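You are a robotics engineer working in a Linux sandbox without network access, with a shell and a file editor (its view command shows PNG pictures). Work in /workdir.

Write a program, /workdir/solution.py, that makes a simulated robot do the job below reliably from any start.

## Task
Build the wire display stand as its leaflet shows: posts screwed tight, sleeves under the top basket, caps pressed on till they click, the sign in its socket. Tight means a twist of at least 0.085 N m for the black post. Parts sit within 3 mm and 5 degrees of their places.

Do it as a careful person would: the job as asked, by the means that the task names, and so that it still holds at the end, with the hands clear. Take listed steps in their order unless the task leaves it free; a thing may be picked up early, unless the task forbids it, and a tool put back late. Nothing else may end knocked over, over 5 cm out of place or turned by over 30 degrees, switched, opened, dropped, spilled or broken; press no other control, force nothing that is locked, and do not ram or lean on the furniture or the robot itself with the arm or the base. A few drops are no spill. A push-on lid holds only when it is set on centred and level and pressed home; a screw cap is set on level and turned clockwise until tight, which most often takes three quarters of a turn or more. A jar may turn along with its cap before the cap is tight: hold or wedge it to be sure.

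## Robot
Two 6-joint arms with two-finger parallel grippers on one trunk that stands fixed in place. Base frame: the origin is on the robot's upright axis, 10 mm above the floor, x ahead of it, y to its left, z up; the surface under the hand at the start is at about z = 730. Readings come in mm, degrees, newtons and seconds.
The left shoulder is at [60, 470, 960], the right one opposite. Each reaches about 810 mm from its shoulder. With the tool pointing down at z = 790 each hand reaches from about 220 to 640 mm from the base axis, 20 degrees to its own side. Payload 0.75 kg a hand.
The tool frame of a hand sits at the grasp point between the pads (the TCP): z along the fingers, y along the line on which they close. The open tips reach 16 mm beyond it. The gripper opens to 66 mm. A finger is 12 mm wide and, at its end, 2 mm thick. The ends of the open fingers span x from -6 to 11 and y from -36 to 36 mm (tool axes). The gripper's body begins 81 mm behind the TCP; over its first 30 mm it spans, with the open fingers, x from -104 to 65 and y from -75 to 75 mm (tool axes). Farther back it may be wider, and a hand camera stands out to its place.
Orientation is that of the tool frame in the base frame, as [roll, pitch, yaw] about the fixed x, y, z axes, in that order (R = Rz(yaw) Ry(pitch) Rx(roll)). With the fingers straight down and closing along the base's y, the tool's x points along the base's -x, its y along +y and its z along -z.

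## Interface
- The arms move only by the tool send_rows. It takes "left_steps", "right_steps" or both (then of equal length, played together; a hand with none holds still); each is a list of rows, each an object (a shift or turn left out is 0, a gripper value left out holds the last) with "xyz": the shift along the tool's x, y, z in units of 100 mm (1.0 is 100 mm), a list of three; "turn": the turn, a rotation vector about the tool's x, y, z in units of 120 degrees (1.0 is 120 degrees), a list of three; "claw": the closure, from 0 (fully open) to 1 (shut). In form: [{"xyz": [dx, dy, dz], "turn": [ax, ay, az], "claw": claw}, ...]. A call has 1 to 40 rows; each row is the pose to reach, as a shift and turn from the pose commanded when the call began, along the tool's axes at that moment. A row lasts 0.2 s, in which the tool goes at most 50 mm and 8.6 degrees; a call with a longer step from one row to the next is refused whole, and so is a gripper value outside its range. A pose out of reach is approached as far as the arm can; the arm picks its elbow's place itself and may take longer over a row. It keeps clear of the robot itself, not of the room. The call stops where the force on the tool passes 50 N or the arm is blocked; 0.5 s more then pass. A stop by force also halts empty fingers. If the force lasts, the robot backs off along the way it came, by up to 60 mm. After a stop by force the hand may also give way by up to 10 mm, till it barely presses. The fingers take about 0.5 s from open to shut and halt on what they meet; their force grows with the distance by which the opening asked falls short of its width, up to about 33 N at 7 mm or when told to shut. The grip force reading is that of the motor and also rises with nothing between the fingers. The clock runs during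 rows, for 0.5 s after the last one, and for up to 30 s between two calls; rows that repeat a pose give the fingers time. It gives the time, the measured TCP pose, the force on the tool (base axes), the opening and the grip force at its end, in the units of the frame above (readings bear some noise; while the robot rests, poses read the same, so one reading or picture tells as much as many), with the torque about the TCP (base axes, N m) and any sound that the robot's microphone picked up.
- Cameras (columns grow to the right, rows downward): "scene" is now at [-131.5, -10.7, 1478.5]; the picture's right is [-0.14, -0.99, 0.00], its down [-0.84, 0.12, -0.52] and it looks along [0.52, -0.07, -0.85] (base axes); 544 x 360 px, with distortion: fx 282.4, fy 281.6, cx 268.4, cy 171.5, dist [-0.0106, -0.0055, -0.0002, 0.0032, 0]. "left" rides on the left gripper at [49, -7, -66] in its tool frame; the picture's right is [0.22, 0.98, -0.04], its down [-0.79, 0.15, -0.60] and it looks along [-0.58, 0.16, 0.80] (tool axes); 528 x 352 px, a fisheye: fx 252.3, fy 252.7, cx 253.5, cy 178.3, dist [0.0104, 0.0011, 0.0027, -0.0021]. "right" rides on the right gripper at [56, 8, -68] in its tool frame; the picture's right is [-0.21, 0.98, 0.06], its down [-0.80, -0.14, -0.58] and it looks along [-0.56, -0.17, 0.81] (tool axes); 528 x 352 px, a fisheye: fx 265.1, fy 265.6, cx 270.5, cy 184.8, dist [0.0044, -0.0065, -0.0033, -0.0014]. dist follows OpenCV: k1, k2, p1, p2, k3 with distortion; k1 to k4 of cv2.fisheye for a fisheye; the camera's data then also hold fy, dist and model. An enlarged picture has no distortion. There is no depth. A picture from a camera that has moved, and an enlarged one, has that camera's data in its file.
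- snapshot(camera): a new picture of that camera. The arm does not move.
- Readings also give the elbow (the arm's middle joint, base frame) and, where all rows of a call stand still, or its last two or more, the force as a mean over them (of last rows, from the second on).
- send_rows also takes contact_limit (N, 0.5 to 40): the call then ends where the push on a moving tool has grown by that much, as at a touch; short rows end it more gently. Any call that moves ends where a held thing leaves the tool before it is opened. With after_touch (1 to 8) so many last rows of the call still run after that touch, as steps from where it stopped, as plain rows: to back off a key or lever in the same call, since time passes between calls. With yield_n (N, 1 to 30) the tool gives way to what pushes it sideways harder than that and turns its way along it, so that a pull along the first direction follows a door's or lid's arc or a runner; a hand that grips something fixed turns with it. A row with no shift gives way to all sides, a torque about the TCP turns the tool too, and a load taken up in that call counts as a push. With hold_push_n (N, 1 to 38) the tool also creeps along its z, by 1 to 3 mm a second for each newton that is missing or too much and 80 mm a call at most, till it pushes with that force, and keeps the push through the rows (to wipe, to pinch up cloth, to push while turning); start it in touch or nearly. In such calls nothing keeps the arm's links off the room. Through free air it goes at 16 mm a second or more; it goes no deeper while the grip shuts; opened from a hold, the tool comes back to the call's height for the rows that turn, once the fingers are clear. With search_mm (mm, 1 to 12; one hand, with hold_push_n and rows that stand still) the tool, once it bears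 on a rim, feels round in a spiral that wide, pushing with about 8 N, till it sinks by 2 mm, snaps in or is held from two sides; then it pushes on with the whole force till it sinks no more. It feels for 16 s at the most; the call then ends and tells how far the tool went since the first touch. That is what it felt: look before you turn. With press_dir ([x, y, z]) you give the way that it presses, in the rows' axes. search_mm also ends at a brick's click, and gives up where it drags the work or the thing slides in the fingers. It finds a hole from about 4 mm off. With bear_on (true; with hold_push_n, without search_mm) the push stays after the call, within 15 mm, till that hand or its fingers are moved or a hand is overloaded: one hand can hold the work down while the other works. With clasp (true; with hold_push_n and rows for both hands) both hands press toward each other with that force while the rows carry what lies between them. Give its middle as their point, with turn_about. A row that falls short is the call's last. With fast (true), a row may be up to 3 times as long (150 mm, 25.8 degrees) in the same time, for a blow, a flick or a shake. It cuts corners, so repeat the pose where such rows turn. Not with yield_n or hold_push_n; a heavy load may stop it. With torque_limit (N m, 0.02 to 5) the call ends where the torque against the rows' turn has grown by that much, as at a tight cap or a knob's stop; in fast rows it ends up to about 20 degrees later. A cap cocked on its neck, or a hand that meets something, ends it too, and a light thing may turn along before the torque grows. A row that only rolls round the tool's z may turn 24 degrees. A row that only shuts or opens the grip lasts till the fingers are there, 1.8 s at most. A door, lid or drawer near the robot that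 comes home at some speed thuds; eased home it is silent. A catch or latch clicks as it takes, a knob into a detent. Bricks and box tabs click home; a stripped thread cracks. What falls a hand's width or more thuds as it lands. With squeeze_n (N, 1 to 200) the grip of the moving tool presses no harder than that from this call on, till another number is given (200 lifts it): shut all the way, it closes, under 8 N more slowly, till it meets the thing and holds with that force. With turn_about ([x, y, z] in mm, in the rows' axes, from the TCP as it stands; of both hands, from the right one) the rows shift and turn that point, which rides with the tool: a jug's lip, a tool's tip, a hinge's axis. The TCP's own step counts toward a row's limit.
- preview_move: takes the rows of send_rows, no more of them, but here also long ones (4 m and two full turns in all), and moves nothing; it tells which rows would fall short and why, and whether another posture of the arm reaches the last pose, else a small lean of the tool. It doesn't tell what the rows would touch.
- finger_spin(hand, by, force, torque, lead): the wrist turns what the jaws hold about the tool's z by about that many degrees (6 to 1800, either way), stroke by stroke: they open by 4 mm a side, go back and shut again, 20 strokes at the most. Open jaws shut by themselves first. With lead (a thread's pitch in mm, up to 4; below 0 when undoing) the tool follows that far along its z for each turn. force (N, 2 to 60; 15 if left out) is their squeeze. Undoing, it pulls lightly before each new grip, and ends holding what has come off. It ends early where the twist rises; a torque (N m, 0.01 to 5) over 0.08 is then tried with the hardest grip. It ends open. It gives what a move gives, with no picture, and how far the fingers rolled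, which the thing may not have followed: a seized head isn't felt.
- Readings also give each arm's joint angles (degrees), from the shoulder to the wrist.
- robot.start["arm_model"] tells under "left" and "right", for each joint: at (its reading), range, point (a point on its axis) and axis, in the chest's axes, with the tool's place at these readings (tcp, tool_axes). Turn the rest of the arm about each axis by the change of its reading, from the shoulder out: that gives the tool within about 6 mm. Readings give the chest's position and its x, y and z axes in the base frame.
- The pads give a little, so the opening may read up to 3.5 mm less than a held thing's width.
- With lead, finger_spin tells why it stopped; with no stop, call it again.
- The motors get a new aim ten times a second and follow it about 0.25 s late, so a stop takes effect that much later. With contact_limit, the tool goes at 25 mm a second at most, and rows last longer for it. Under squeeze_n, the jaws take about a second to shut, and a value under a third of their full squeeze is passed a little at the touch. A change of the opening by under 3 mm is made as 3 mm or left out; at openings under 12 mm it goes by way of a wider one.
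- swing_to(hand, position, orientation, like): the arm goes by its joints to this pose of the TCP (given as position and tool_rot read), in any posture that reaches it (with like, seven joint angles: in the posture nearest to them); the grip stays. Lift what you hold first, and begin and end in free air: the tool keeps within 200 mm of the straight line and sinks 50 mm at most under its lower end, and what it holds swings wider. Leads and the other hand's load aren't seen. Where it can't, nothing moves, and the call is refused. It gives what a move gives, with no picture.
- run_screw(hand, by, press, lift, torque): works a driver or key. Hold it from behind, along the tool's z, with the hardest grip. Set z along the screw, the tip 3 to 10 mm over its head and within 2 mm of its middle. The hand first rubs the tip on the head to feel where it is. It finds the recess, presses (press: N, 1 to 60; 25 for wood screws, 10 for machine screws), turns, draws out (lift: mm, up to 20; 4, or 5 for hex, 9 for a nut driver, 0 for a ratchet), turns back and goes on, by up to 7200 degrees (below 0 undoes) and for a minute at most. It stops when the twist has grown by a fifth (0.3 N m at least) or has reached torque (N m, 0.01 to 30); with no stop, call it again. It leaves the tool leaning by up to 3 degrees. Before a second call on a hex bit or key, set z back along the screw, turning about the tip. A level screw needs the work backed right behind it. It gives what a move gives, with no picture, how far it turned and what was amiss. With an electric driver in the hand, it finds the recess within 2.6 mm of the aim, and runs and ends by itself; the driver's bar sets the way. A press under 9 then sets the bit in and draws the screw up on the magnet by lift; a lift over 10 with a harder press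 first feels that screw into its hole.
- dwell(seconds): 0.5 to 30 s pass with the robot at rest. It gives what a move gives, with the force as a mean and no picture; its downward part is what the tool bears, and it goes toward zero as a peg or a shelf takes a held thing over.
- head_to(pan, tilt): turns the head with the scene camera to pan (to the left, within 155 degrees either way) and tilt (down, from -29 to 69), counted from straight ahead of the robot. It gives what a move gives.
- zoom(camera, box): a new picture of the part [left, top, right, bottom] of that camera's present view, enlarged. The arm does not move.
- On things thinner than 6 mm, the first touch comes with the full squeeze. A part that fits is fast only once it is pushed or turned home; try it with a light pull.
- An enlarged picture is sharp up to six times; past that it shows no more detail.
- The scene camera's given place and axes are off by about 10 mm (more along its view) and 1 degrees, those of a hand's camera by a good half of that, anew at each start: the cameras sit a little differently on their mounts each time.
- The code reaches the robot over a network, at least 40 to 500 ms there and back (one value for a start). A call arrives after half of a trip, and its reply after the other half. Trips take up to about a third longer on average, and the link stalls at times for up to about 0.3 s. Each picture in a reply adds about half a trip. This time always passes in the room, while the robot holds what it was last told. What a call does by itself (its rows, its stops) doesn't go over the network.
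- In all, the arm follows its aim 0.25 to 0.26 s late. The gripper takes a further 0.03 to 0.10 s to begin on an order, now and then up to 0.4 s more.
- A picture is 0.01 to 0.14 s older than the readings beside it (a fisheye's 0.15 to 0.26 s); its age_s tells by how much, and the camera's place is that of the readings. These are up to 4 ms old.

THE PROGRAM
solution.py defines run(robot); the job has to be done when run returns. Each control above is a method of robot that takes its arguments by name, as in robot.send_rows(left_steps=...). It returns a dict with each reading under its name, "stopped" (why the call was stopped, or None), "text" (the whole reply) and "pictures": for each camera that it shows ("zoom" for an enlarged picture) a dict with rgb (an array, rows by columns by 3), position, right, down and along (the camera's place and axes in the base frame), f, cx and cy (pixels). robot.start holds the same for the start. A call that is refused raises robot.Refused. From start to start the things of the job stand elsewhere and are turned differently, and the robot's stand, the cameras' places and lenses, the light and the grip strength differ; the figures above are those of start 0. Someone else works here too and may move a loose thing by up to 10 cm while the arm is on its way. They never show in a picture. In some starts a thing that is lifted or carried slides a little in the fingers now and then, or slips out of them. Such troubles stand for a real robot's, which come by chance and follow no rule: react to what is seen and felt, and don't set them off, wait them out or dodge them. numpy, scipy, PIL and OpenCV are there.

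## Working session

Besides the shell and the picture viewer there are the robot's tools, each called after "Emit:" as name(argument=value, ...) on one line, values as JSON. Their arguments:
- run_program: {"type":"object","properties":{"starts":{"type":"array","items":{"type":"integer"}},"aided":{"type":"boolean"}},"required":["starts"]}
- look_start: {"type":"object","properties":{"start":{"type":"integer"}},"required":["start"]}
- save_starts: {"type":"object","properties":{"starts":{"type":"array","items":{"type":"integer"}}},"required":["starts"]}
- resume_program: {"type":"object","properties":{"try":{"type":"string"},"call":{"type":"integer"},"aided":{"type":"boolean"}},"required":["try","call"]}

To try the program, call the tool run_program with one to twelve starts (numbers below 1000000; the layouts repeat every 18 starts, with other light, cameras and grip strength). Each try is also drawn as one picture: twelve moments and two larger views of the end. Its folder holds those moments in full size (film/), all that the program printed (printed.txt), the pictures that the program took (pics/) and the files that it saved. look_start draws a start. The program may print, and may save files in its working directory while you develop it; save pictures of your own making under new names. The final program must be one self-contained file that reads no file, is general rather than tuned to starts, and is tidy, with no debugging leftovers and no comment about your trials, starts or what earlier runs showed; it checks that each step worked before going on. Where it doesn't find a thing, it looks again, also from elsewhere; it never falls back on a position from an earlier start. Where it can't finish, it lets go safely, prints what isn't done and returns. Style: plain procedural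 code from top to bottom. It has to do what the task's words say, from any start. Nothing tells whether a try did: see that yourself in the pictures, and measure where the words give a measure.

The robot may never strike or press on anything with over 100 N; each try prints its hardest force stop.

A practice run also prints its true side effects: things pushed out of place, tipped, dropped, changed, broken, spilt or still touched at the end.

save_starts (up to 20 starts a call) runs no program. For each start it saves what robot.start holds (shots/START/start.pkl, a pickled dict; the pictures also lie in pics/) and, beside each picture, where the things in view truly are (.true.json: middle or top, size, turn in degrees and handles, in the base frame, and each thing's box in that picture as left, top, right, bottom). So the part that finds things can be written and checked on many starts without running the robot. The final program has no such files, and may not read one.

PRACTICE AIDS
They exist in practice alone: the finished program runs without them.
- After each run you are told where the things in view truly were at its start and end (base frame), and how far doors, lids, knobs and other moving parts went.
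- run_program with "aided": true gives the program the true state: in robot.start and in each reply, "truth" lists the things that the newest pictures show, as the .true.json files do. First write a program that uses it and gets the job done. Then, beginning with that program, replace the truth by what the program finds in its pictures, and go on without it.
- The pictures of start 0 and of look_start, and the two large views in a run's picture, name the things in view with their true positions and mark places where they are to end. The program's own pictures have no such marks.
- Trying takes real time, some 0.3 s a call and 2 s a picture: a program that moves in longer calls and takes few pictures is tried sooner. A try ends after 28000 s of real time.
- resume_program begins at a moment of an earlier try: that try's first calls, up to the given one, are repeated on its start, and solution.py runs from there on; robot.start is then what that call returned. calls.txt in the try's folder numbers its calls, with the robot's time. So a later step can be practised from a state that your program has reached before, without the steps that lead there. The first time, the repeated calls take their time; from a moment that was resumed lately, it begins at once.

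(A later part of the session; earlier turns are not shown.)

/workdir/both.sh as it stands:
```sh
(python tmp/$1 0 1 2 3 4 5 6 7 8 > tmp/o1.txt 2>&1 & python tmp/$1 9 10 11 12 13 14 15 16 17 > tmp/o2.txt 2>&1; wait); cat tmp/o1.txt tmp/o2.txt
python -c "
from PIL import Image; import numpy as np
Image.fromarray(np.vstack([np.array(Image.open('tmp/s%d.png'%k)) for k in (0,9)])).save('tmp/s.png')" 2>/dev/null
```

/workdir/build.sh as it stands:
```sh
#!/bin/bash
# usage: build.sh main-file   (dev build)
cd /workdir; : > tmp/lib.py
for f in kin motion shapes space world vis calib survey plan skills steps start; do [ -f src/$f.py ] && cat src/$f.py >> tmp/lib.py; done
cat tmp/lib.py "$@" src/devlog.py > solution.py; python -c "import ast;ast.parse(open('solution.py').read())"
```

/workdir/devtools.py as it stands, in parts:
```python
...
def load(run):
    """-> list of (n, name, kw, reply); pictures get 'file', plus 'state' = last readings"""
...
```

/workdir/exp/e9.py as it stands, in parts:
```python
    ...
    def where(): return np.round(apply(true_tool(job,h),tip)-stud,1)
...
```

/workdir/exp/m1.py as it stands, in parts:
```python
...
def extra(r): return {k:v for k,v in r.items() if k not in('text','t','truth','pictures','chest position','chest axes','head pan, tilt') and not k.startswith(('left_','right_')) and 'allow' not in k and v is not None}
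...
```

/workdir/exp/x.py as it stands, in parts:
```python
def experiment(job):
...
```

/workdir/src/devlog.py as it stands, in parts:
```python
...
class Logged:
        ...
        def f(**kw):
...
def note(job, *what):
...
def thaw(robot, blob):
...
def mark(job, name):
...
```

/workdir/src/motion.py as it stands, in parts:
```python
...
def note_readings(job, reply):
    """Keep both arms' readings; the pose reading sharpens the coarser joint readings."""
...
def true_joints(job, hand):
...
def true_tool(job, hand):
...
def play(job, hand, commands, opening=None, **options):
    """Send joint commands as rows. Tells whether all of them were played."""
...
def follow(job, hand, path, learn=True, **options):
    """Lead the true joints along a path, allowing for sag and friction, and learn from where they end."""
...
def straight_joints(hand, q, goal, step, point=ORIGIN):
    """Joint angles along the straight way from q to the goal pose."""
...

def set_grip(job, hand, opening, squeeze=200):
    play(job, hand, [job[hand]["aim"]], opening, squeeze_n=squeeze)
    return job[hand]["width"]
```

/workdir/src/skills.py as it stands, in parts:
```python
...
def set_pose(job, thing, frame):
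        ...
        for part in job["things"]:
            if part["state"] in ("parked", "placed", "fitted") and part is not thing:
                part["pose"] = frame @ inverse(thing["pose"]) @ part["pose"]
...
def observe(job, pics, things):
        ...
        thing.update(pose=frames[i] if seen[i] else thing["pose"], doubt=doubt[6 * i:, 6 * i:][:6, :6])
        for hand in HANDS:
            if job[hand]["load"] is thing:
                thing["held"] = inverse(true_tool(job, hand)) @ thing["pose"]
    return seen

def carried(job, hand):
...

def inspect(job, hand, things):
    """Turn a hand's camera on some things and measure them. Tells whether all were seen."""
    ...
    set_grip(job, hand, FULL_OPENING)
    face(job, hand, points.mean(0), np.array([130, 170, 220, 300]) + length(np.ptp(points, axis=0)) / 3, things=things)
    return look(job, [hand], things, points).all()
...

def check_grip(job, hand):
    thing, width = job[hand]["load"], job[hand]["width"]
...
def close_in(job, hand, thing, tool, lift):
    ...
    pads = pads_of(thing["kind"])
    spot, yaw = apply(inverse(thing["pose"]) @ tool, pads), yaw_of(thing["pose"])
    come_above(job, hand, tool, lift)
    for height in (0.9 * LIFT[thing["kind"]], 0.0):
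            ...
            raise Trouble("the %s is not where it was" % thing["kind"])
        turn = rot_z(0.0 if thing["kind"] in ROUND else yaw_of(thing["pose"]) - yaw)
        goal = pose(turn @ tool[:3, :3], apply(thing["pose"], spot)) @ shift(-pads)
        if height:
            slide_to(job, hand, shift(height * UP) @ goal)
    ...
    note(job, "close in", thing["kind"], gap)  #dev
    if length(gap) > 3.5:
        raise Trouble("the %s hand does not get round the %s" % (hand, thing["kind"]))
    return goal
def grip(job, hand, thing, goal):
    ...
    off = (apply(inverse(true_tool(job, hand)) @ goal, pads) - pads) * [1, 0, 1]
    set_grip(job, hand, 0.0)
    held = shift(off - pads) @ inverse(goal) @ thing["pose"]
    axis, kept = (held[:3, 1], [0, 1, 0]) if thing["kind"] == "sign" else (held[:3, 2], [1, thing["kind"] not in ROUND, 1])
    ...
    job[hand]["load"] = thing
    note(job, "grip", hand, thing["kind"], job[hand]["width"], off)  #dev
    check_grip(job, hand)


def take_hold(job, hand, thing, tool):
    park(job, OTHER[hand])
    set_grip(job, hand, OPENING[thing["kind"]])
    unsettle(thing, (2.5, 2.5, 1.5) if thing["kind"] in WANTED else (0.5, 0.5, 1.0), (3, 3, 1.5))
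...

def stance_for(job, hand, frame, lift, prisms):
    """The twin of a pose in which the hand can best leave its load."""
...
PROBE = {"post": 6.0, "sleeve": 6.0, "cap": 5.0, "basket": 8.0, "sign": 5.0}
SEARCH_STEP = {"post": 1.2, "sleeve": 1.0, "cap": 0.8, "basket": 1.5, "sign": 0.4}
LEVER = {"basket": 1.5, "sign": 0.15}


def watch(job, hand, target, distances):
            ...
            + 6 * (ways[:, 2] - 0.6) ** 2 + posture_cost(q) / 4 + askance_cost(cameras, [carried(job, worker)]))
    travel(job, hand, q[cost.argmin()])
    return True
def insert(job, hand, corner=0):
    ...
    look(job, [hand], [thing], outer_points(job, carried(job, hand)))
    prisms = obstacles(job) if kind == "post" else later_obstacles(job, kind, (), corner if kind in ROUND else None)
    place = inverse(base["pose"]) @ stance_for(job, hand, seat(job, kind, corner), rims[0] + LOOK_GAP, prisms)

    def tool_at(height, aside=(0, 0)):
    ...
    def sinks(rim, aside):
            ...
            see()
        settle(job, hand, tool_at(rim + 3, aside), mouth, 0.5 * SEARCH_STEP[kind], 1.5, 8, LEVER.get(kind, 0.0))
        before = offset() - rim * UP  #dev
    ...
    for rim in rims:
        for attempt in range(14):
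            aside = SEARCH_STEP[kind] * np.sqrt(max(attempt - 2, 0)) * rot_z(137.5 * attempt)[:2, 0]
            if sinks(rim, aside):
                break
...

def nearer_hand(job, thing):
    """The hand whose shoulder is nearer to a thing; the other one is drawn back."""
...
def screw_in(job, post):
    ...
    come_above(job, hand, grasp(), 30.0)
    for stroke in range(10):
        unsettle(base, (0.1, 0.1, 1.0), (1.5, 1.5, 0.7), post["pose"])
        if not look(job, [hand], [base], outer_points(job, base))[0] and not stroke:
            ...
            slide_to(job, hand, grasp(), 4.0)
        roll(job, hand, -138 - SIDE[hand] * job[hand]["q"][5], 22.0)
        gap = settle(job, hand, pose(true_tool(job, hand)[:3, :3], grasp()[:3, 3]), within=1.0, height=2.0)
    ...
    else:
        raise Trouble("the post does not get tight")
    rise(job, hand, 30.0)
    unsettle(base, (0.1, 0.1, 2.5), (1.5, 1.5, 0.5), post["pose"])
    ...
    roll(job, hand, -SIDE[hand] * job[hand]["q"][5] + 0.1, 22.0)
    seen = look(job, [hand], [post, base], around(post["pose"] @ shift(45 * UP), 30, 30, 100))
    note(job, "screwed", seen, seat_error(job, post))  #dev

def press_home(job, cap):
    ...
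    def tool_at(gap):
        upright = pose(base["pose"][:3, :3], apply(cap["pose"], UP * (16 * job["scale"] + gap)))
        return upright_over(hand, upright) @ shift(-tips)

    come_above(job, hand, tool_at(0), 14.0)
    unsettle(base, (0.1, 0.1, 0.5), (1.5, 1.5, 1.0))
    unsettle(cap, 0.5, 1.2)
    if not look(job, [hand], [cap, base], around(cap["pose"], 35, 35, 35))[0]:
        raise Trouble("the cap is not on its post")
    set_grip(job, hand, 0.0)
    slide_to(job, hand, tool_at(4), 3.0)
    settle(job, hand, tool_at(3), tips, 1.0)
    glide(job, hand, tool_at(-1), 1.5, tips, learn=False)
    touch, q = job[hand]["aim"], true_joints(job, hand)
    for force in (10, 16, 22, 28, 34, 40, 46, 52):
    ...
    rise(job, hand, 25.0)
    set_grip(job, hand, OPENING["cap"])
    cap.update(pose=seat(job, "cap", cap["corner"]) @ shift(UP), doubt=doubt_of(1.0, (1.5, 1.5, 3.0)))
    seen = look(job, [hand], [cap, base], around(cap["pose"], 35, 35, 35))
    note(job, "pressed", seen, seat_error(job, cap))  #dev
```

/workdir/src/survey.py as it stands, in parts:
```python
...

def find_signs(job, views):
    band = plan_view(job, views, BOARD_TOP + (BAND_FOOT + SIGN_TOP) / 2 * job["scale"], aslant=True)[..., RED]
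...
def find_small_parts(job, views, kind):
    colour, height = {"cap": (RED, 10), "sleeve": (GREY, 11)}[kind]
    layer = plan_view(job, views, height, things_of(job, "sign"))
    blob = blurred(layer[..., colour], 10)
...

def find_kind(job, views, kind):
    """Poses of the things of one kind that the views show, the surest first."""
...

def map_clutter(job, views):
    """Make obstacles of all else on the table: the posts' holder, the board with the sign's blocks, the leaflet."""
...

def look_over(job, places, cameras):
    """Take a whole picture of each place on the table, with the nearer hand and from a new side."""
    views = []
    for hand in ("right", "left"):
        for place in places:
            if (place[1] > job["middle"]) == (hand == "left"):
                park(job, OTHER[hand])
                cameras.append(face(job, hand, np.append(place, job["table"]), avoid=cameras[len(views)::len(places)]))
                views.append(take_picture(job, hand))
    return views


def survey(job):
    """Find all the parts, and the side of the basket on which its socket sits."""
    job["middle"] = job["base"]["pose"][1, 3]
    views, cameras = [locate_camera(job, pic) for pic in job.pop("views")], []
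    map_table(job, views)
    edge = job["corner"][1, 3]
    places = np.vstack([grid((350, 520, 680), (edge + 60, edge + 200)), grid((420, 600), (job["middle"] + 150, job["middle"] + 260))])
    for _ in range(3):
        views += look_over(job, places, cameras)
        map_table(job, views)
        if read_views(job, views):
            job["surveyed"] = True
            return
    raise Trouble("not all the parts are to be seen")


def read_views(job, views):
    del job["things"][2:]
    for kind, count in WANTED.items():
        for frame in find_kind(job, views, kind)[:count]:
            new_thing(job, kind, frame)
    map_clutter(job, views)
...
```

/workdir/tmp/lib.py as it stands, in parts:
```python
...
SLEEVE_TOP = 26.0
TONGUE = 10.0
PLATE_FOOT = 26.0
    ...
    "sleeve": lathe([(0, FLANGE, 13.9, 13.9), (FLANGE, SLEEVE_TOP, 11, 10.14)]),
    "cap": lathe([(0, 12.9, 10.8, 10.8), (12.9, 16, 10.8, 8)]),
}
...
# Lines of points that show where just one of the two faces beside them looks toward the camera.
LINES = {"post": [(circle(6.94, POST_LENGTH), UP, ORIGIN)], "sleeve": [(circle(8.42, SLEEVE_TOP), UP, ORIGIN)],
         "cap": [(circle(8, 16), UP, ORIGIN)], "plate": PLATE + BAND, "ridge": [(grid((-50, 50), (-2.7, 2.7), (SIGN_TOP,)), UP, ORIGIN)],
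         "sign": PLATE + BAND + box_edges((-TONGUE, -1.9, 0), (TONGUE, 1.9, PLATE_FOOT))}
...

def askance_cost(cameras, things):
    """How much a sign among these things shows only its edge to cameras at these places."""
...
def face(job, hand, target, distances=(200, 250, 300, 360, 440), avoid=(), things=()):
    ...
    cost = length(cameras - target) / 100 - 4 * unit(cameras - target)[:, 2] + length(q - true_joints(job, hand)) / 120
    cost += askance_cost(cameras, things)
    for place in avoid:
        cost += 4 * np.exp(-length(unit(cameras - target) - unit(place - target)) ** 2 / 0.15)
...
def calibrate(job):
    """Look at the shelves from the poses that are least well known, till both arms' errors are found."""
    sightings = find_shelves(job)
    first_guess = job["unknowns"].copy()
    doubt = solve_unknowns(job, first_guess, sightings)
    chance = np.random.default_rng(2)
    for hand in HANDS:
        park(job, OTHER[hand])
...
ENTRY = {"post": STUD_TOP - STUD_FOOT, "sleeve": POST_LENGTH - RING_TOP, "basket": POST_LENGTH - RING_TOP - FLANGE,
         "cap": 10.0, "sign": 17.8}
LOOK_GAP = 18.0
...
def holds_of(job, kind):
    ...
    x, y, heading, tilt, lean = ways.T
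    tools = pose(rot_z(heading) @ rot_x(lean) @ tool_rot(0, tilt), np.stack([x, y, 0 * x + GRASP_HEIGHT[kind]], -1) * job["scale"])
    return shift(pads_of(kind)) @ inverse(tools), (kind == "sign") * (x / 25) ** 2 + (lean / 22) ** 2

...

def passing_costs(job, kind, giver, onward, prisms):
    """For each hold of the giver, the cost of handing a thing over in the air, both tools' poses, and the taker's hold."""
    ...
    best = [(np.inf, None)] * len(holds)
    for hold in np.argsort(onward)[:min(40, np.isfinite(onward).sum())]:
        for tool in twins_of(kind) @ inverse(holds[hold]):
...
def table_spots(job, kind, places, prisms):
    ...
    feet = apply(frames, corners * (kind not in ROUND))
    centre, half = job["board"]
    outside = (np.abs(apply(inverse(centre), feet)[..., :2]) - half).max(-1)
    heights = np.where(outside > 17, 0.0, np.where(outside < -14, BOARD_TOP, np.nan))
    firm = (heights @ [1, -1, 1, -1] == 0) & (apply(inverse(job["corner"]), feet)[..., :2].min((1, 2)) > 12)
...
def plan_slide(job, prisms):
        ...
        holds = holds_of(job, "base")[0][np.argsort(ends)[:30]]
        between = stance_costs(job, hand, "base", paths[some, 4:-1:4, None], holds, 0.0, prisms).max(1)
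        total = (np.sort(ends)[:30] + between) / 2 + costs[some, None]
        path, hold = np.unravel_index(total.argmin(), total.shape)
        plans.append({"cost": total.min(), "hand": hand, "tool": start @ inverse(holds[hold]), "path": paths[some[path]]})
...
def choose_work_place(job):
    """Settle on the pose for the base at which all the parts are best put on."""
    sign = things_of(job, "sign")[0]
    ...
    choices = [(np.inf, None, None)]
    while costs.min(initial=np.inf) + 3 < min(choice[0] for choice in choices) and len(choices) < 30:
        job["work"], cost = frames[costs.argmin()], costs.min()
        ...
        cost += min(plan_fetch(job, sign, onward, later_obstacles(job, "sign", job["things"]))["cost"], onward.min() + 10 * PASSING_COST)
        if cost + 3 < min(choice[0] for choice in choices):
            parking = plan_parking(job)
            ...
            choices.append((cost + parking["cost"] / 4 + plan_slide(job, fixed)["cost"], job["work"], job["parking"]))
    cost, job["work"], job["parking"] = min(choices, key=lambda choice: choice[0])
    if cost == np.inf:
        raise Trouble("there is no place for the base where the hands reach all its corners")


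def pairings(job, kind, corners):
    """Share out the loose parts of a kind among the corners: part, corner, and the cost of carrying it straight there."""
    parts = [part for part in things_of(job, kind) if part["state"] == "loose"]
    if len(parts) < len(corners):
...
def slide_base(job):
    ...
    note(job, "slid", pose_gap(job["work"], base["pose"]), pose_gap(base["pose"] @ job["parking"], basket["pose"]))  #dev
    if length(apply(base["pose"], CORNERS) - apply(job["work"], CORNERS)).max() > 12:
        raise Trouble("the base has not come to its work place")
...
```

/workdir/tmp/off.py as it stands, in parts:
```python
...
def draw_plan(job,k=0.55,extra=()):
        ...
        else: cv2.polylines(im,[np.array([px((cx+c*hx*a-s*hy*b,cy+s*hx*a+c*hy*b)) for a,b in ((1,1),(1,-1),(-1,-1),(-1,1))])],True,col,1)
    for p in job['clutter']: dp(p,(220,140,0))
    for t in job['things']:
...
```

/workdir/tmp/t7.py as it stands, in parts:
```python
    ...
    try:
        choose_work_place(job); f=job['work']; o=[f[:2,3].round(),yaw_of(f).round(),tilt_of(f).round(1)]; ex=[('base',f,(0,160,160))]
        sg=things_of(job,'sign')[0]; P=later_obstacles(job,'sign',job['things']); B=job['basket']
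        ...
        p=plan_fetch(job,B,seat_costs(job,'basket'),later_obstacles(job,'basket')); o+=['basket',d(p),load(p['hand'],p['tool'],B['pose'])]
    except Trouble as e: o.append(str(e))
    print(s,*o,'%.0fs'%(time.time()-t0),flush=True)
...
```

View /workdir/tmp/s.png

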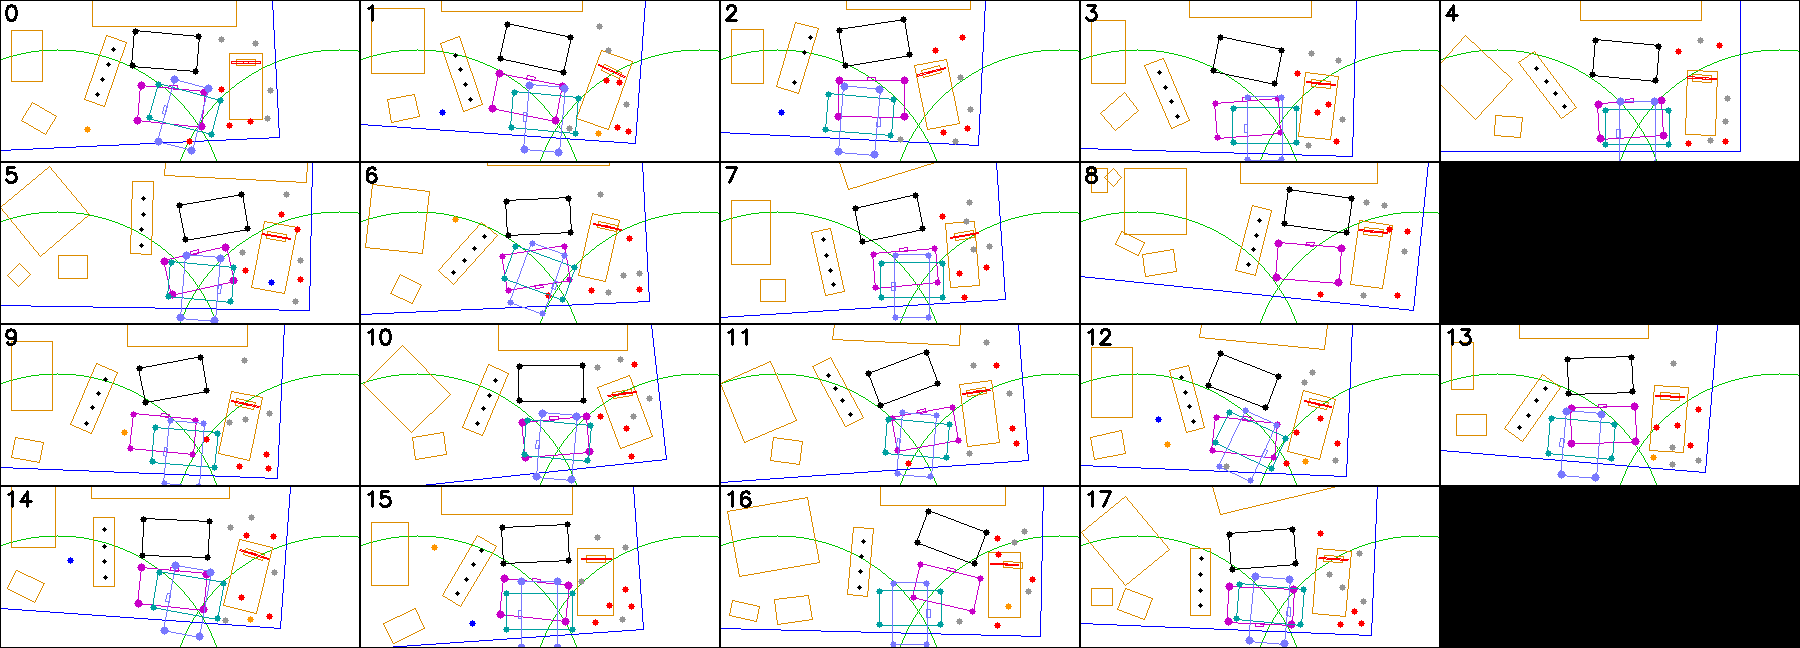

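```bash
cd /workdir/tmp; python - <<'E'
from ed import *
sub('plan','np.argsort(onward)[:min(40, np.isfinite(onward).sum())]','np.flatnonzero(np.isfinite(onward))')
E
cd ..; ./build.sh; cat > tmp/a2.py <<'E'
from off import *
J=pickle.load(open('tmp/jobs.pkl','rb'))
def d(p):
    if not np.isfinite(p['cost']): return '--'
    return '%s%s%.0f/%d'%(p['hand'][0],'>' if p.get('giver') is not None else '',p['cost'],180-tilt_of(p['tool']))
if '8' in sys.argv:
    job=J[8]; H=[p for p in job['clutter'] if abs(p[-1]-job['table']-HOLDER_TOP)<.1][0]; print(np.array(H),[p['pose'][:2,3] for p in things_of(job,'post')],job['corner'][:2,3],yaw_of(job['corner']))
    P=[p for p in obstacles(job,things_of(job,'base','basket','sleeve','cap','post')) if p is not H]
    fr,room=table_spots(job,'base',grid(np.arange(330,520,3),np.arange(-280,260,3),np.arange(-125,-54,5)),P); fr=fr[room>3]
    c=upright_costs(job,fr).min(0).max(0); fr,c=fr[c<9],c[c<9]; g=ball_gaps(placed_balls(fr,thing_balls(job,'base')),[H]).min(-1)
    for dy in (0,10,20,30,40,50):
        g=ball_gaps(placed_balls(fr,thing_balls(job,'base')),[np.array(H)+np.eye(9)[1]*dy]).min(-1); g[tilt_of(fr)>.1]=-99; i=g.argmax(); print(dy,g[i],fr[i,:2,3],yaw_of(fr[i]),c[i])
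    print([(f[:2,3],yaw_of(f).round()) for f in fr[tilt_of(fr)>.1][::40]][:12])
for s in (0,2,1,13,14):
    if str(s) not in sys.argv: continue
    job=J[s]; t0=time.time(); choose_work_place(job); sg=things_of(job,'sign')[0]; p0=sg['pose']; o=[]
    n=p0[:3,1]*-np.sign(p0[0,1])
    for dx in (0,20,30,40):
        sg['pose']=shift(n*dx)@p0; job['clutter'][0]=box_in(sg["pose"], (0, 0), (32, 11), 0, -4, 17)
        P=later_obstacles(job,'sign',job['things'])
        o+=[dx,d(plan_fetch(job,sg,seat_costs(job,'sign'),P,P)),'%.1f'%max(least_costs(job,t['kind'],t['pose'],later_obstacles(job,t['kind'],[t])).min() for t in things_of(job,'sleeve','cap') if t['pose'][0,3]>p0[0,3]),'|']
    print(s,job['work'][:2,3],*o,time.time()-t0)
E
./both.sh a2.py
```

```text
[527.56  80.24   0.24   0.97  33.92 112.14   0.     0.   774.24] [array([596.23,  60.46]), array([447.44,  96.85]), array([544.9 ,  71.24]), array([496.74,  82.64])] [ 295.36 -451.16] -5.75
0 227.59808 [ 399. -280.] -105.00000000000001 6.564019097849535e-33
10 237.29953 [ 399. -280.] -105.00000000000001 6.564019097849535e-33
20 247.00093 [ 399. -280.] -105.00000000000001 6.564019097849535e-33
30 256.70233 [ 399. -280.] -105.00000000000001 6.564019097849535e-33
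40 266.40375 [ 399. -280.] -105.00000000000001 6.564019097849535e-33
50 276.10522 [ 399. -280.] -105.00000000000001 6.564019097849535e-33
[(array([ 423., -223.]), -80.0), (array([ 429., -217.]), -75.0), (array([ 432., -205.]), -80.0), (array([ 435., -208.]), -85.0), (array([ 438., -211.]), -85.0), (array([ 441., -214.]), -70.0), (array([ 444., -211.]), -75.0), (array([ 450., -223.]), -85.0)]
0 [426.  44.] 0 r6/36 inf | 20 r6/36 inf | 30 r6/36 inf | 40 r6/36 3.8 | 23.26433515548706
2 [408. 194.] 0 l6/40 inf | 20 l5/32 inf | 30 l5/28 5.9 | 40 l5/28 4.3 | 47.640239000320435
1 [414.  44.] 0 r>17/4 5.4 | 20 r>15/0 5.4 | 30 r5/36 5.4 | 40 r5/36 4.3 | 39.04738140106201
13 [408. 188.] 0 r>13/32 1.5 | 20 r>12/36 1.4 | 30 r>12/36 1.4 | 40 r>12/36 1.4 | 62.803842306137085
14 [426.  32.] 0 r>13/32 3.7 | 20 r6/36 2.8 | 30 r5/36 2.3 | 40 r4/36 1.9 | 13.172238826751709
```

```bash
cd /workdir; sed -i 's/g\[tilt_of(fr)>.1\]=-99/g[fr[:,1,3]<-100]=-99/' tmp/a2.py; python tmp/a2.py 8 | head -7; python - <<'E'
import json,glob
for f in glob.glob('/workdir/shots/8/pics/*.true.json'):
    for t in json.load(open(f)) if isinstance(json.load(open(f)),list) else json.load(open(f)).get('things',[]):
        if 'post' in t['name'] and t['name']!='post cap' or 'board' in t['name']: print(f[-18:],t)
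E
```

```text
[527.56  80.24   0.24   0.97  33.92 112.14   0.     0.   774.24] [array([596.23,  60.46]), array([447.44,  96.85]), array([544.9 ,  71.24]), array([496.74,  82.64])] [ 295.36 -451.16] -5.75
0 -13.344169 [411. -16.] -95.0 1.4592262025565093
10 -13.344169 [411. -16.] -95.0 1.4592262025565093
20 -13.085315 [426. -31.] -85.0 1.7208455034067376
30 -3.383891 [426. -31.] -85.0 1.7208455034067376
40 6.3175364 [426. -31.] -85.0 1.7208455034067376
50 16.01897 [426. -31.] -85.0 1.7208455034067376
00_scene.true.json {'name': 'black post', 'centre': [444.0, 98.0, 817.0], 'size': [19.0, 19.0, 143.0], 'yaw': -13.0, 'tilt': 0, 'foot_top_z': [746.0, 889.0], 'box': [94, 182, 98, 195]}
00_scene.true.json {'name': 'black post', 'centre': [495.0, 86.0, 817.0], 'size': [19.0, 19.0, 143.0], 'yaw': -84.0, 'tilt': 0, 'foot_top_z': [746.0, 889.0], 'box': [88, 182, 92, 195]}
00_scene.true.json {'name': 'black post', 'centre': [546.0, 74.0, 817.0], 'size': [19.0, 19.0, 143.0], 'yaw': -103.0, 'tilt': 0, 'foot_top_z': [746.0, 889.0], 'box': [82, 181, 86, 195]}
00_scene.true.json {'name': 'black post', 'centre': [597.0, 62.0, 817.0], 'size': [19.0, 19.0, 143.0], 'yaw': 24.0, 'tilt': 0, 'foot_top_z': [746.0, 889.0], 'box': [76, 181, 80, 195]}
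00_scene.true.json {'name': 'post holder', 'centre': [521.0, 80.0, 757.0], 'size': [57.0, 210.0, 31.0], 'yaw': -103.0, 'tilt': 0, 'foot_top_z': [742.0, 772.0], 'box': [75, 193, 103, 199]}
00_right.true.json {'name': 'black post', 'centre': [444.0, 98.0, 817.0], 'size': [19.0, 19.0, 143.0], 'yaw': -13.0, 'tilt': 0, 'foot_top_z': [746.0, 889.0], 'box': [459, 95, 510, 137]}
00_right.true.json {'name': 'black post', 'centre': [495.0, 86.0, 817.0], 'size': [19.0, 19.0, 143.0], 'yaw': -84.0, 'tilt': 0, 'foot_top_z': [746.0, 889.0], 'box': [452, 122, 498, 165]}
00_right.true.json {'name': 'black post', 'centre': [546.0, 74.0, 817.0], 'size': [19.0, 19.0, 143.0], 'yaw': -103.0, 'tilt': 0, 'foot_top_z': [746.0, 889.0], 'box': [444, 148, 485, 189]}
00_right.true.json {'name': 'black post', 'centre': [597.0, 62.0, 817.0], 'size': [19.0, 19.0, 143.0], 'yaw': 24.0, 'tilt': 0, 'foot_top_z': [746.0, 889.0]}
00_right.true.json {'name': 'post holder', 'centre': [521.0, 80.0, 757.0], 'size': [57.0, 210.0, 31.0], 'yaw': -103.0, 'tilt': 0, 'foot_top_z': [742.0, 772.0], 'box': [415, 72, 485, 172]}
000_left.true.json {'name': 'black post', 'centre': [444.0, 98.0, 817.0], 'size': [19.0, 19.0, 143.0], 'yaw': -13.0, 'tilt': 0, 'foot_top_z': [746.0, 889.0], 'box': [249, 115, 269, 181]}
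000_left.true.json {'name': 'black post', 'centre': [495.0, 86.0, 817.0], 'size': [19.0, 19.0, 143.0], 'yaw': -84.0, 'tilt': 0, 'foot_top_z': [746.0, 889.0], 'box': [228, 148, 245, 217]}
000_left.true.json {'name': 'black post', 'centre': [546.0, 74.0, 817.0], 'size': [19.0, 19.0, 143.0], 'yaw': -103.0, 'tilt': 0, 'foot_top_z': [746.0, 889.0], 'box': [209, 175, 229, 245]}
000_left.true.json {'name': 'black post', 'centre': [597.0, 62.0, 817.0], 'size': [19.0, 19.0, 143.0], 'yaw': 24.0, 'tilt': 0, 'foot_top_z': [746.0, 889.0], 'box': [193, 199, 216, 268]}
000_left.true.json {'name': 'post holder', 'centre': [521.0, 80.0, 757.0], 'size': [57.0, 210.0, 31.0], 'yaw': -103.0, 'tilt': 0, 'foot_top_z': [742.0, 772.0], 'box': [188, 88, 286, 214]}
```

```bash
cd /workdir
for s in 39 41 43 45; do grep -E 'stroke|screwed|placed|pressed' runs/041_start$s/notes.txt | python -c "
import sys,re
o=[]
for l in sys.stdin:
    m=re.match(r'\d+ stroke (\d) \[.*?\] (\w+) (\S+) (\[.*?\])',l)
    o.append('%s%s'%('' if m[2]=='True' else '@%.0f'%float(m[3]),m[4]) if m else re.sub(r'\[ ?True +True\]','',' '.join(l.split()[1:]))+';')
print(' '.join(o))"; done; grep -h -i -E 'tight|twist|thread' runs/041_start39/printed.txt runs/041_start39/calls.txt | head -5; python - <<'E'
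import pickle
log=pickle.load(open('/workdir/runs/041_start39/log.pkl','rb'))
print([t for t in log[-1][3]['truth'] if t['name']=='black post'][:1])
E
```

```text
placed post [1.16 4. 0.32]; [0.04] [0.03] [0.02] [0.04] @18[-0.07  0.1   0.11  0.09  0.18  0.15] screwed  [1.01 0.04 0.23]; placed post [0.92 0.73 0.1 ]; [0.03] [0.04] [0.05] [0.03] @48[-0.12  0.13  0.1   0.18  0.16  0.18] screwed  [4.61 0.55 0.18]; placed post [0.32 3.7 0.22]; [0.05] [0.] [0.05] [0.01] @-23[-0.14  0.11  0.08  0.07  0.15  0.22] screwed  [0.38 0.4 0.09]; placed post [0.71 1.15 0.19]; [0.01] [0.07] [0.05] [0.] @-31[-0.08  0.05  0.11  0.1   0.13  0.12] @124[-0.08  0.11 -0.01  0.1   0.15  0.28] screwed  [0.91 0.59 0.08]; placed sleeve [0.86 0.38 0.26]; placed sleeve [1.84 0.81 0.06]; placed sleeve [0.51 0.13 0.31]; placed sleeve [ 0.96 -1.01 0.15]; placed basket [ 0.86 -0.92 0.24]; placed cap [0.51 0.4 0.14]; pressed  [ 0.82 -0.14 0.16]; placed cap [0.97 0.85 0.23]; pressed  [0.76 0.02 0.13]; placed cap [0.71 2.16 0.53]; pressed  [ 1.01 -0.68 0.21]; placed cap [0.92 0.81 0.15]; pressed  [ 0.76 -0.37 0.19]; placed sign [0.12 0.16 0.26];
placed post [0.38 3.66 0.25]; [0.02] [-0.01] [0.02] [0.02] @-109[-0.08  0.06  0.19  0.2 ] screwed  [ 0.85 -0.01 0.22]; placed post [0.92 3.55 0.15]; [-0.02] [-0.02] [-0.03] [0.04] @-91[-0.09  0.15  0.23  0.22] screwed  [0.56 0.42 0.05]; placed post [0.3 3.19 0.17];
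placed post [0.76 0.4 0.72]; [0.03] [0.02] [0.] [0.05] @-13[-0.12  0.1   0.1   0.12  0.13  0.14] @-125[-0.1   0.12  0.15  0.12  0.12  0.09] @-125[-0.11  0.14  0.13  0.14  0.11  0.11] @-127[-0.11  0.15  0.17  0.13  0.15  0.13] screwed  [0.32 0.39 0.13]; placed post [1.17 3.32 0.55]; [0.02] [0.05] [0.01] [-0.02] @-8[-0.15  0.16  0.17  0.16  0.15  0.18] screwed  [ 2.19 -0.03 0.38]; placed post [0.54 3.8 0.31]; [0.04] [0.] [0.04] [0.03] @14[-0.11  0.16  0.11  0.18  0.22] screwed  [0.28 0.59 0.07]; placed post [0.28 4.02 0.15]; [-0.01] [0.02] [0.04] [0.08] @4[-0.12  0.12  0.19  0.21] screwed  [0.6 0.59 0.24]; placed sleeve [ 0.48 -2.5 0.43]; placed sleeve [ 0.51 -0.28 0.09]; placed sleeve [0.52 0.68 0.13]; placed sleeve [1.27 0.9 0.12]; placed basket [0.43 1.72 0.36]; placed cap [0.79 3.36 0.29]; pressed  [0.86 2.28 0.04]; placed cap [0.22 3.78 0.88]; pressed  [0.58 2.26 0.09]; placed cap [1.5 3.41 0.3 ]; pressed  [0.58 1.75 0.06];
placed post [0.49 1.66 0.38]; [0.03] [0.] [0.] @41[-0.12  0.16  0.17  0.26  0.33] screwed  [2.21 0.14 0.09]; placed post [1.49 0.33 0.33]; [0.04] [0.] [0.05] @38[-0.11  0.11  0.1   0.16  0.23  0.25] screwed  [ 4.22 -0.38 0.46]; placed post [0.86 2.68 0.13]; [0.03] [0.04] [0.02] @-52[-0.14  0.08  0.27  0.26] screwed  [0.25 0.15 0.08]; placed post [0.55 0.59 0.34]; [-0.01] [0.06] [0.03] @-39[-0.08  0.07  0.23  0.26] screwed  [1.62 0.58 0.04]; placed sleeve [ 1.57 -0.56 0.14];
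[{'name': 'black post', 'centre': [311.0, -60.0, 864.0], 'size': [19.0, 19.0, 142.0], 'yaw': 131.0, 'tilt': 0, 'foot_top_z': [793.0, 935.0]}]
```

```bash
cd /workdir; cp -r src tmp/src_041; cd tmp; cat > e2.py <<'E'
from ed import *
# ---- shapes / world
sub('shapes','''"sleeve": [(circle(8.42, SLEEVE_TOP), UP, ORIGIN)],
         "cap": [(circle(8, 16), UP, ORIGIN)], "plate": PLATE + BAND, "ridge"''','''
         "sleeve": [(circle(8.42, SLEEVE_TOP), UP, ORIGIN), (circle(8.42, 0), -UP, ORIGIN)],
         "cap": [(circle(8, CAP_TOP), UP, ORIGIN), (circle(8.2, 0), -UP, ORIGIN)],
         "plate": PLATE + BAND, "ridge"''')
sub('shapes','UP, ORIGIN)], \n','UP, ORIGIN)],\n')
sub('shapes','(12.9, 16, 10.8, 8)','(12.9, CAP_TOP, 10.8, 8)')
sub('shapes','TONGUE = 10.0','CAP_TOP = 16.0\nTONGUE = 10.0')
func('shapes','new_thing','''
def in_state(things, *states):
    return [thing for thing in things if thing["state"] in states]
''')
func('world','obstacles','''
def fixture_prisms(fixture):
    return [box_in(fixture["pose"] @ frame, (0, 0), half, 0, -BOARD_TOP, top) for frame, half, top in fixture["boxes"]]


def obstacles(job, ignore=()):
    """All that stands in the arms' way. Till the table has been surveyed, the arms keep high above it."""
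    prisms = room_prisms(job) + [prism((740, 0), 0, (500, 2000), 0, 0, job["table"] + 165)] * (not job["surveyed"])
    for thing in job["fixtures"] + job["things"]:
        if thing["state"] not in ("held", "lost") and not any(thing is other for other in ignore):
            prisms += fixture_prisms(thing) if "boxes" in thing else thing_prisms(job, thing["kind"], thing["pose"])
    return prisms
''')
# ---- survey
func('survey','find_signs','''
def find_bars(job, layer, half, beside, least):
    """Frames on the table whose x axes run along narrow bars in a layer, with nothing at the given distances beside them."""
    cells, yaws = PLAN[layer > max(1.5 * least, np.sort(layer, axis=None)[-700])], np.arange(-180, 0, 3.0)
    if not len(cells):
        return []
    frames = pose(rot_z(yaws), np.insert(cells, 2, job["table"], axis=1)[:, None])
    along, *aside = (on_plan(layer, apply(frames, grid(np.linspace(-half, half, 16), ys, (0,)) * job["scale"])).mean(-1)
                     for ys in ((-1.5, 1.5), -np.array(beside), beside))
    score = along - 1.5 * np.maximum(*aside)
    found = []
    while score.max() > least and len(found) < 5:
        PEAKS.append(round(float(score.max()), 2))  #dev
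        found.append(frames[np.unravel_index(score.argmax(), score.shape)])
        score[length(cells - found[-1][:2, 3]) < 70] = 0
    return found


def find_signs(job, views):
    band = plan_view(job, views, BOARD_TOP + (BAND_FOOT + SIGN_TOP) / 2 * job["scale"], aslant=True)[..., RED]
    large = ndimage.binary_opening(plan_view(job, views, 10)[..., RED] > 0.3, disc(15 / CELL))
    band *= (inland(job) > -30) & (blurred(large, 60) < 0.01)
    return [shift(BOARD_TOP * UP) @ frame for frame in find_bars(job, band, 45, (14, 22), 0.1)]


def find_lying_posts(job, views):
    dark = blurred(plan_view(job, views, 10)[..., DARK], 4) * (inland(job) > 0)
    return [frame @ pose(rot_y(89.0), np.array([-POST_LENGTH / 2, 0, 8]) * job["scale"]) for frame in find_bars(job, dark, 72, (17, 24), 0.15)]
''')
sub('survey','plan_view(job, views, height, things_of(job, "sign"))','plan_view(job, views, height, in_state(things_of(job, "sign"), "loose"))')
func('survey','find_kind','''
def find_kind(job, views, kind, known, ruled_out):
    """Poses of the things of one kind that the views show, the surest first."""
    if kind in ("sleeve", "cap"):
        frames = find_small_parts(job, views, kind)
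    else:
        frames = {"sign": find_signs, "post": find_posts}[kind](job, views)
    if kind == "post" and job["begun"]:
        frames += find_lying_posts(job, views)
    checked = [likeness(job, views, {"kind": kind, "pose": frame, "state": "loose"}) for frame in known + frames]
    note(job, "found", kind, PEAKS, np.array([one[0] for one in checked]))  #dev
    PEAKS.clear()  #dev
    found = list(ruled_out)
    for rank in sorted(range(len(checked)), key=lambda rank: 0.03 * max(rank - len(known), -2) - checked[rank][0]):
        share, frame = checked[rank]
        if share > (0.15 if job["begun"] else 0.3) and all(length(frame[:2, 3] - other[:2, 3]) > 18 for other in found):
            found.append(frame)
    return found[len(ruled_out):]
''')
func('survey','map_clutter','''
def map_fixtures(job, views):
    """Make obstacles of all else on the table: the posts' holder, the board with the sign's blocks, the leaflet.

    Once the work has begun, the known ones are only followed to where they may have been pushed.
    """
    taken = (plan_view(job, views, 0)[..., BLUE] < 0.08) & (inland(job) > 0)
    seen = []
    for patch in patches(ndimage.binary_opening(taken, disc(20 / CELL))):
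        centre, size, yaw = cv2.minAreaRect(PLAN[patch].astype(np.float32))
        frame = pose(rot_z(yaw + 90 * (size[0] > size[1])), [*centre, job["table"]])
        riders = {thing["kind"]: thing for thing in in_state(job["things"], "loose") if on_plan(patch, thing["pose"][:3, 3]) > 0.5}
        top = HOLDER_TOP if "post" in riders else BOARD_TOP if "sign" in riders else 120 if centre[0] > 720 else 70
        seen.append({"pose": frame, "state": "loose", "boxes": [(np.eye(4), np.sort(size) / 2 + CELL, top)]})
        if top == BOARD_TOP and not job["begun"]:
            job["board"] = seen[-1]
            job["board"]["boxes"].append((inverse(frame) @ riders["sign"]["pose"], (32, 11), 17))
    if not job["begun"]:
        job["fixtures"] = seen
    for fixture in job["fixtures"]:
        for other in seen:
            gap = pose_gap(other["pose"], fixture["pose"])
            if 8 < length(gap[:2]) + abs(wrap(gap[5], 180)) < 140 and np.abs(other["boxes"][0][1] - fixture["boxes"][0][1]).max() < 11:
                fixture["pose"] = shift(gap[:3]) @ fixture["pose"] @ pose(rot_z(wrap(gap[5], 180)))
                note(job, "fixture moved", fixture["boxes"][0][1:], gap)  #dev
''')
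func('survey','look_over','''
def look_over(job, places, cameras):
    """Take a whole picture of each place on the table, with the nearer hand and from a new side."""
    views = []
    for hand in ("right", "left"):
        park(job, OTHER[hand])
        set_grip(job, hand, FULL_OPENING)
        for place in places:
            if (place[1] > job["middle"]) == (hand == "left"):
                cameras.append(face(job, hand, np.append(place, job["table"]), avoid=cameras[len(views)::len(places)]))
                views.append(take_picture(job, hand))
    return views


def places_to_see(job):
    edge, middle = job["corner"][1, 3], job["middle"]
    return np.vstack([grid((350, 520, 680), (edge + 60, edge + 200)), grid((420, 600), (middle + 150, middle + 260))])


def read_views(job, views, ruled_out):
    """Give the loose and the lost parts the places at which the views show them."""
    for kind in WANTED:
        parts = in_state(things_of(job, kind), "loose", "lost")
        known = [part["pose"] for part in in_state(parts, "loose")]
        built_in = [part["pose"] for part in in_state(things_of(job, kind), "placed", "seated", "fitted")]
        for part in parts:
            part["state"] = "lost"
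        for part, frame in zip(parts, find_kind(job, views, kind, known, built_in + ruled_out.get(kind, [])) if parts else ()):
            part.update(pose=frame, state="loose", doubt=doubt_of(0.3, 1.0))
    map_fixtures(job, views)
''')
s=open('/workdir/src/survey.py').read(); s=s[:s.index('def survey(job)')]+'''def survey(job):
    """Find all the parts, and the side of the basket on which its socket sits."""
    job["middle"] = job["base"]["pose"][1, 3]
    views, cameras = [locate_camera(job, pic) for pic in job["views"]], []
    map_table(job, views)
    places = places_to_see(job)
    for _ in range(3):
        views += look_over(job, places, cameras)
        map_table(job, views)
        read_views(job, views, {})
        if not in_state(job["things"], "lost") and any(fixture is job.get("board") for fixture in job["fixtures"]):
            break
    else:
        raise Trouble("not all the parts are to be seen")
    sides = job["basket"]["pose"] @ pose(rot_z(np.array([0.0, 180.0])))
    dark = blurred(plan_view(job, views, 20)[..., DARK], 4)
    darkness = on_plan(dark, apply(sides, (SOCKET + grid((-8, 0, 8), (2,), (0,))) * job["scale"])).mean(-1)
    note(job, "socket", darkness)  #dev
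    job["basket"]["pose"] = sides[np.argmax(darkness)]
    job.update(surveyed=True, begun=True, views=[])
'''
open('/workdir/src/survey.py','w').write(s)
sub('calib','    cost += askance_cost(cameras, things)\n','    cost += askance_cost(cameras, things) + variety(job, len(q))\n')
sub('calib','def askance_cost(','''def variety(job, shape):
    """Extra costs by chance, so that a step that is tried again goes another way."""
    return min(job["attempt"], 2) * job["chance"].uniform(size=shape)


def askance_cost(''')
# ---- plan
sub('plan','''    tools = pose(rot_z(heading) @ rot_x(lean) @ tool_rot(0, tilt), np.stack([x, y, 0 * x + GRASP_HEIGHT[kind]], -1) * job["scale"])
''','''    z = GRASP_HEIGHT[kind] - 7.0 * (kind == "base") * (lean == 0)
    tools = pose(rot_z(heading) @ rot_x(lean) @ tool_rot(0, tilt), np.stack([x, y, z], -1) * job["scale"])
''')
sub('plan','(x / 25) ** 2 + (lean / 22) ** 2','(x / 25) ** 2 + (lean / 22) ** 2 + 1.0 * (lean != 0)')
func('plan','passing_costs','''
def plan_passing(job, kind, giver, holds, onward, prisms):
    """For each of the giver's holds, the cost of handing a thing over in the air, and both tools' poses."""
    taker = OTHER[giver]
    onward = onward[HANDS.index(taker)]
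    x, y, z, yaw = grid((270, 340, 410), (-80, 0, 80), (130, 240, 310), np.arange(0, 360, 15)).T
    frames = pose(rot_z(yaw), np.stack([x, y, z + job["table"]], -1))
    frames = frames[ball_gaps(placed_balls(frames, thing_balls(job, kind)), prisms).min(-1) > 25]
    giving = stance_costs(job, giver, kind, frames[:, None], holds, LIFT[kind], prisms, 15.0)
    givers = placed_balls(inverse(holds), hand_balls(job, giver, OPENING[kind]))[:, :, None]
    best = [(np.inf, None, None)] * len(holds)
    for hold in np.flatnonzero(np.isfinite(onward))[::2]:
        for tool in twins_of(kind) @ inverse(holds_of(job, kind)[0][hold]):
            takers = np.vstack(placed_balls(shift(np.outer((-1, 0, 1), LIFT[kind] * UP)) @ tool, hand_balls(job, taker, OPENING[kind])))
            gap = (length(givers[..., :3] - takers[:, :3]) - givers[..., 3] - takers[:, 3]).min((1, 2))
            if gap.max() > 8:
                costs = giving + stance_costs(job, taker, kind, frames, inverse(tool), LIFT[kind], prisms, 15.0)[:, None]
                total = np.where(gap > 8, costs.min(0) / 2 + onward[hold] + PASSING_COST + 200 / gap ** 2, np.inf)
                best = [old if old[0] <= cost else (cost, frame @ inverse(given), frame @ tool)
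                        for old, cost, frame, given in zip(best, total, frames[costs.argmin(0)], holds)]
    return best
''')
func('plan','plan_fetch','''
def plan_fetch(job, thing, onward, prisms, may_pass=False):
    """The cheapest way to get a thing in hand, given the onward cost of each hand and hold."""
    kind, plans = thing["kind"], []
    holds = holds_of(job, kind)[0]
    first = [hold_costs(job, hand, kind, thing["pose"], prisms) for hand in HANDS]
    for passing in range(1 + may_pass):
        for side, hand in enumerate(HANDS):
            costs = first[side] + onward[side]
            if passing and first[side].min() + 2 * PASSING_COST + onward[1 - side].min() < min(plan["cost"] for plan in plans):
                some = np.isfinite(first[side].min(0))
                costs[:, some] = first[side][:, some] + [way[0] for way in plan_passing(job, kind, hand, holds[some], onward, prisms)]
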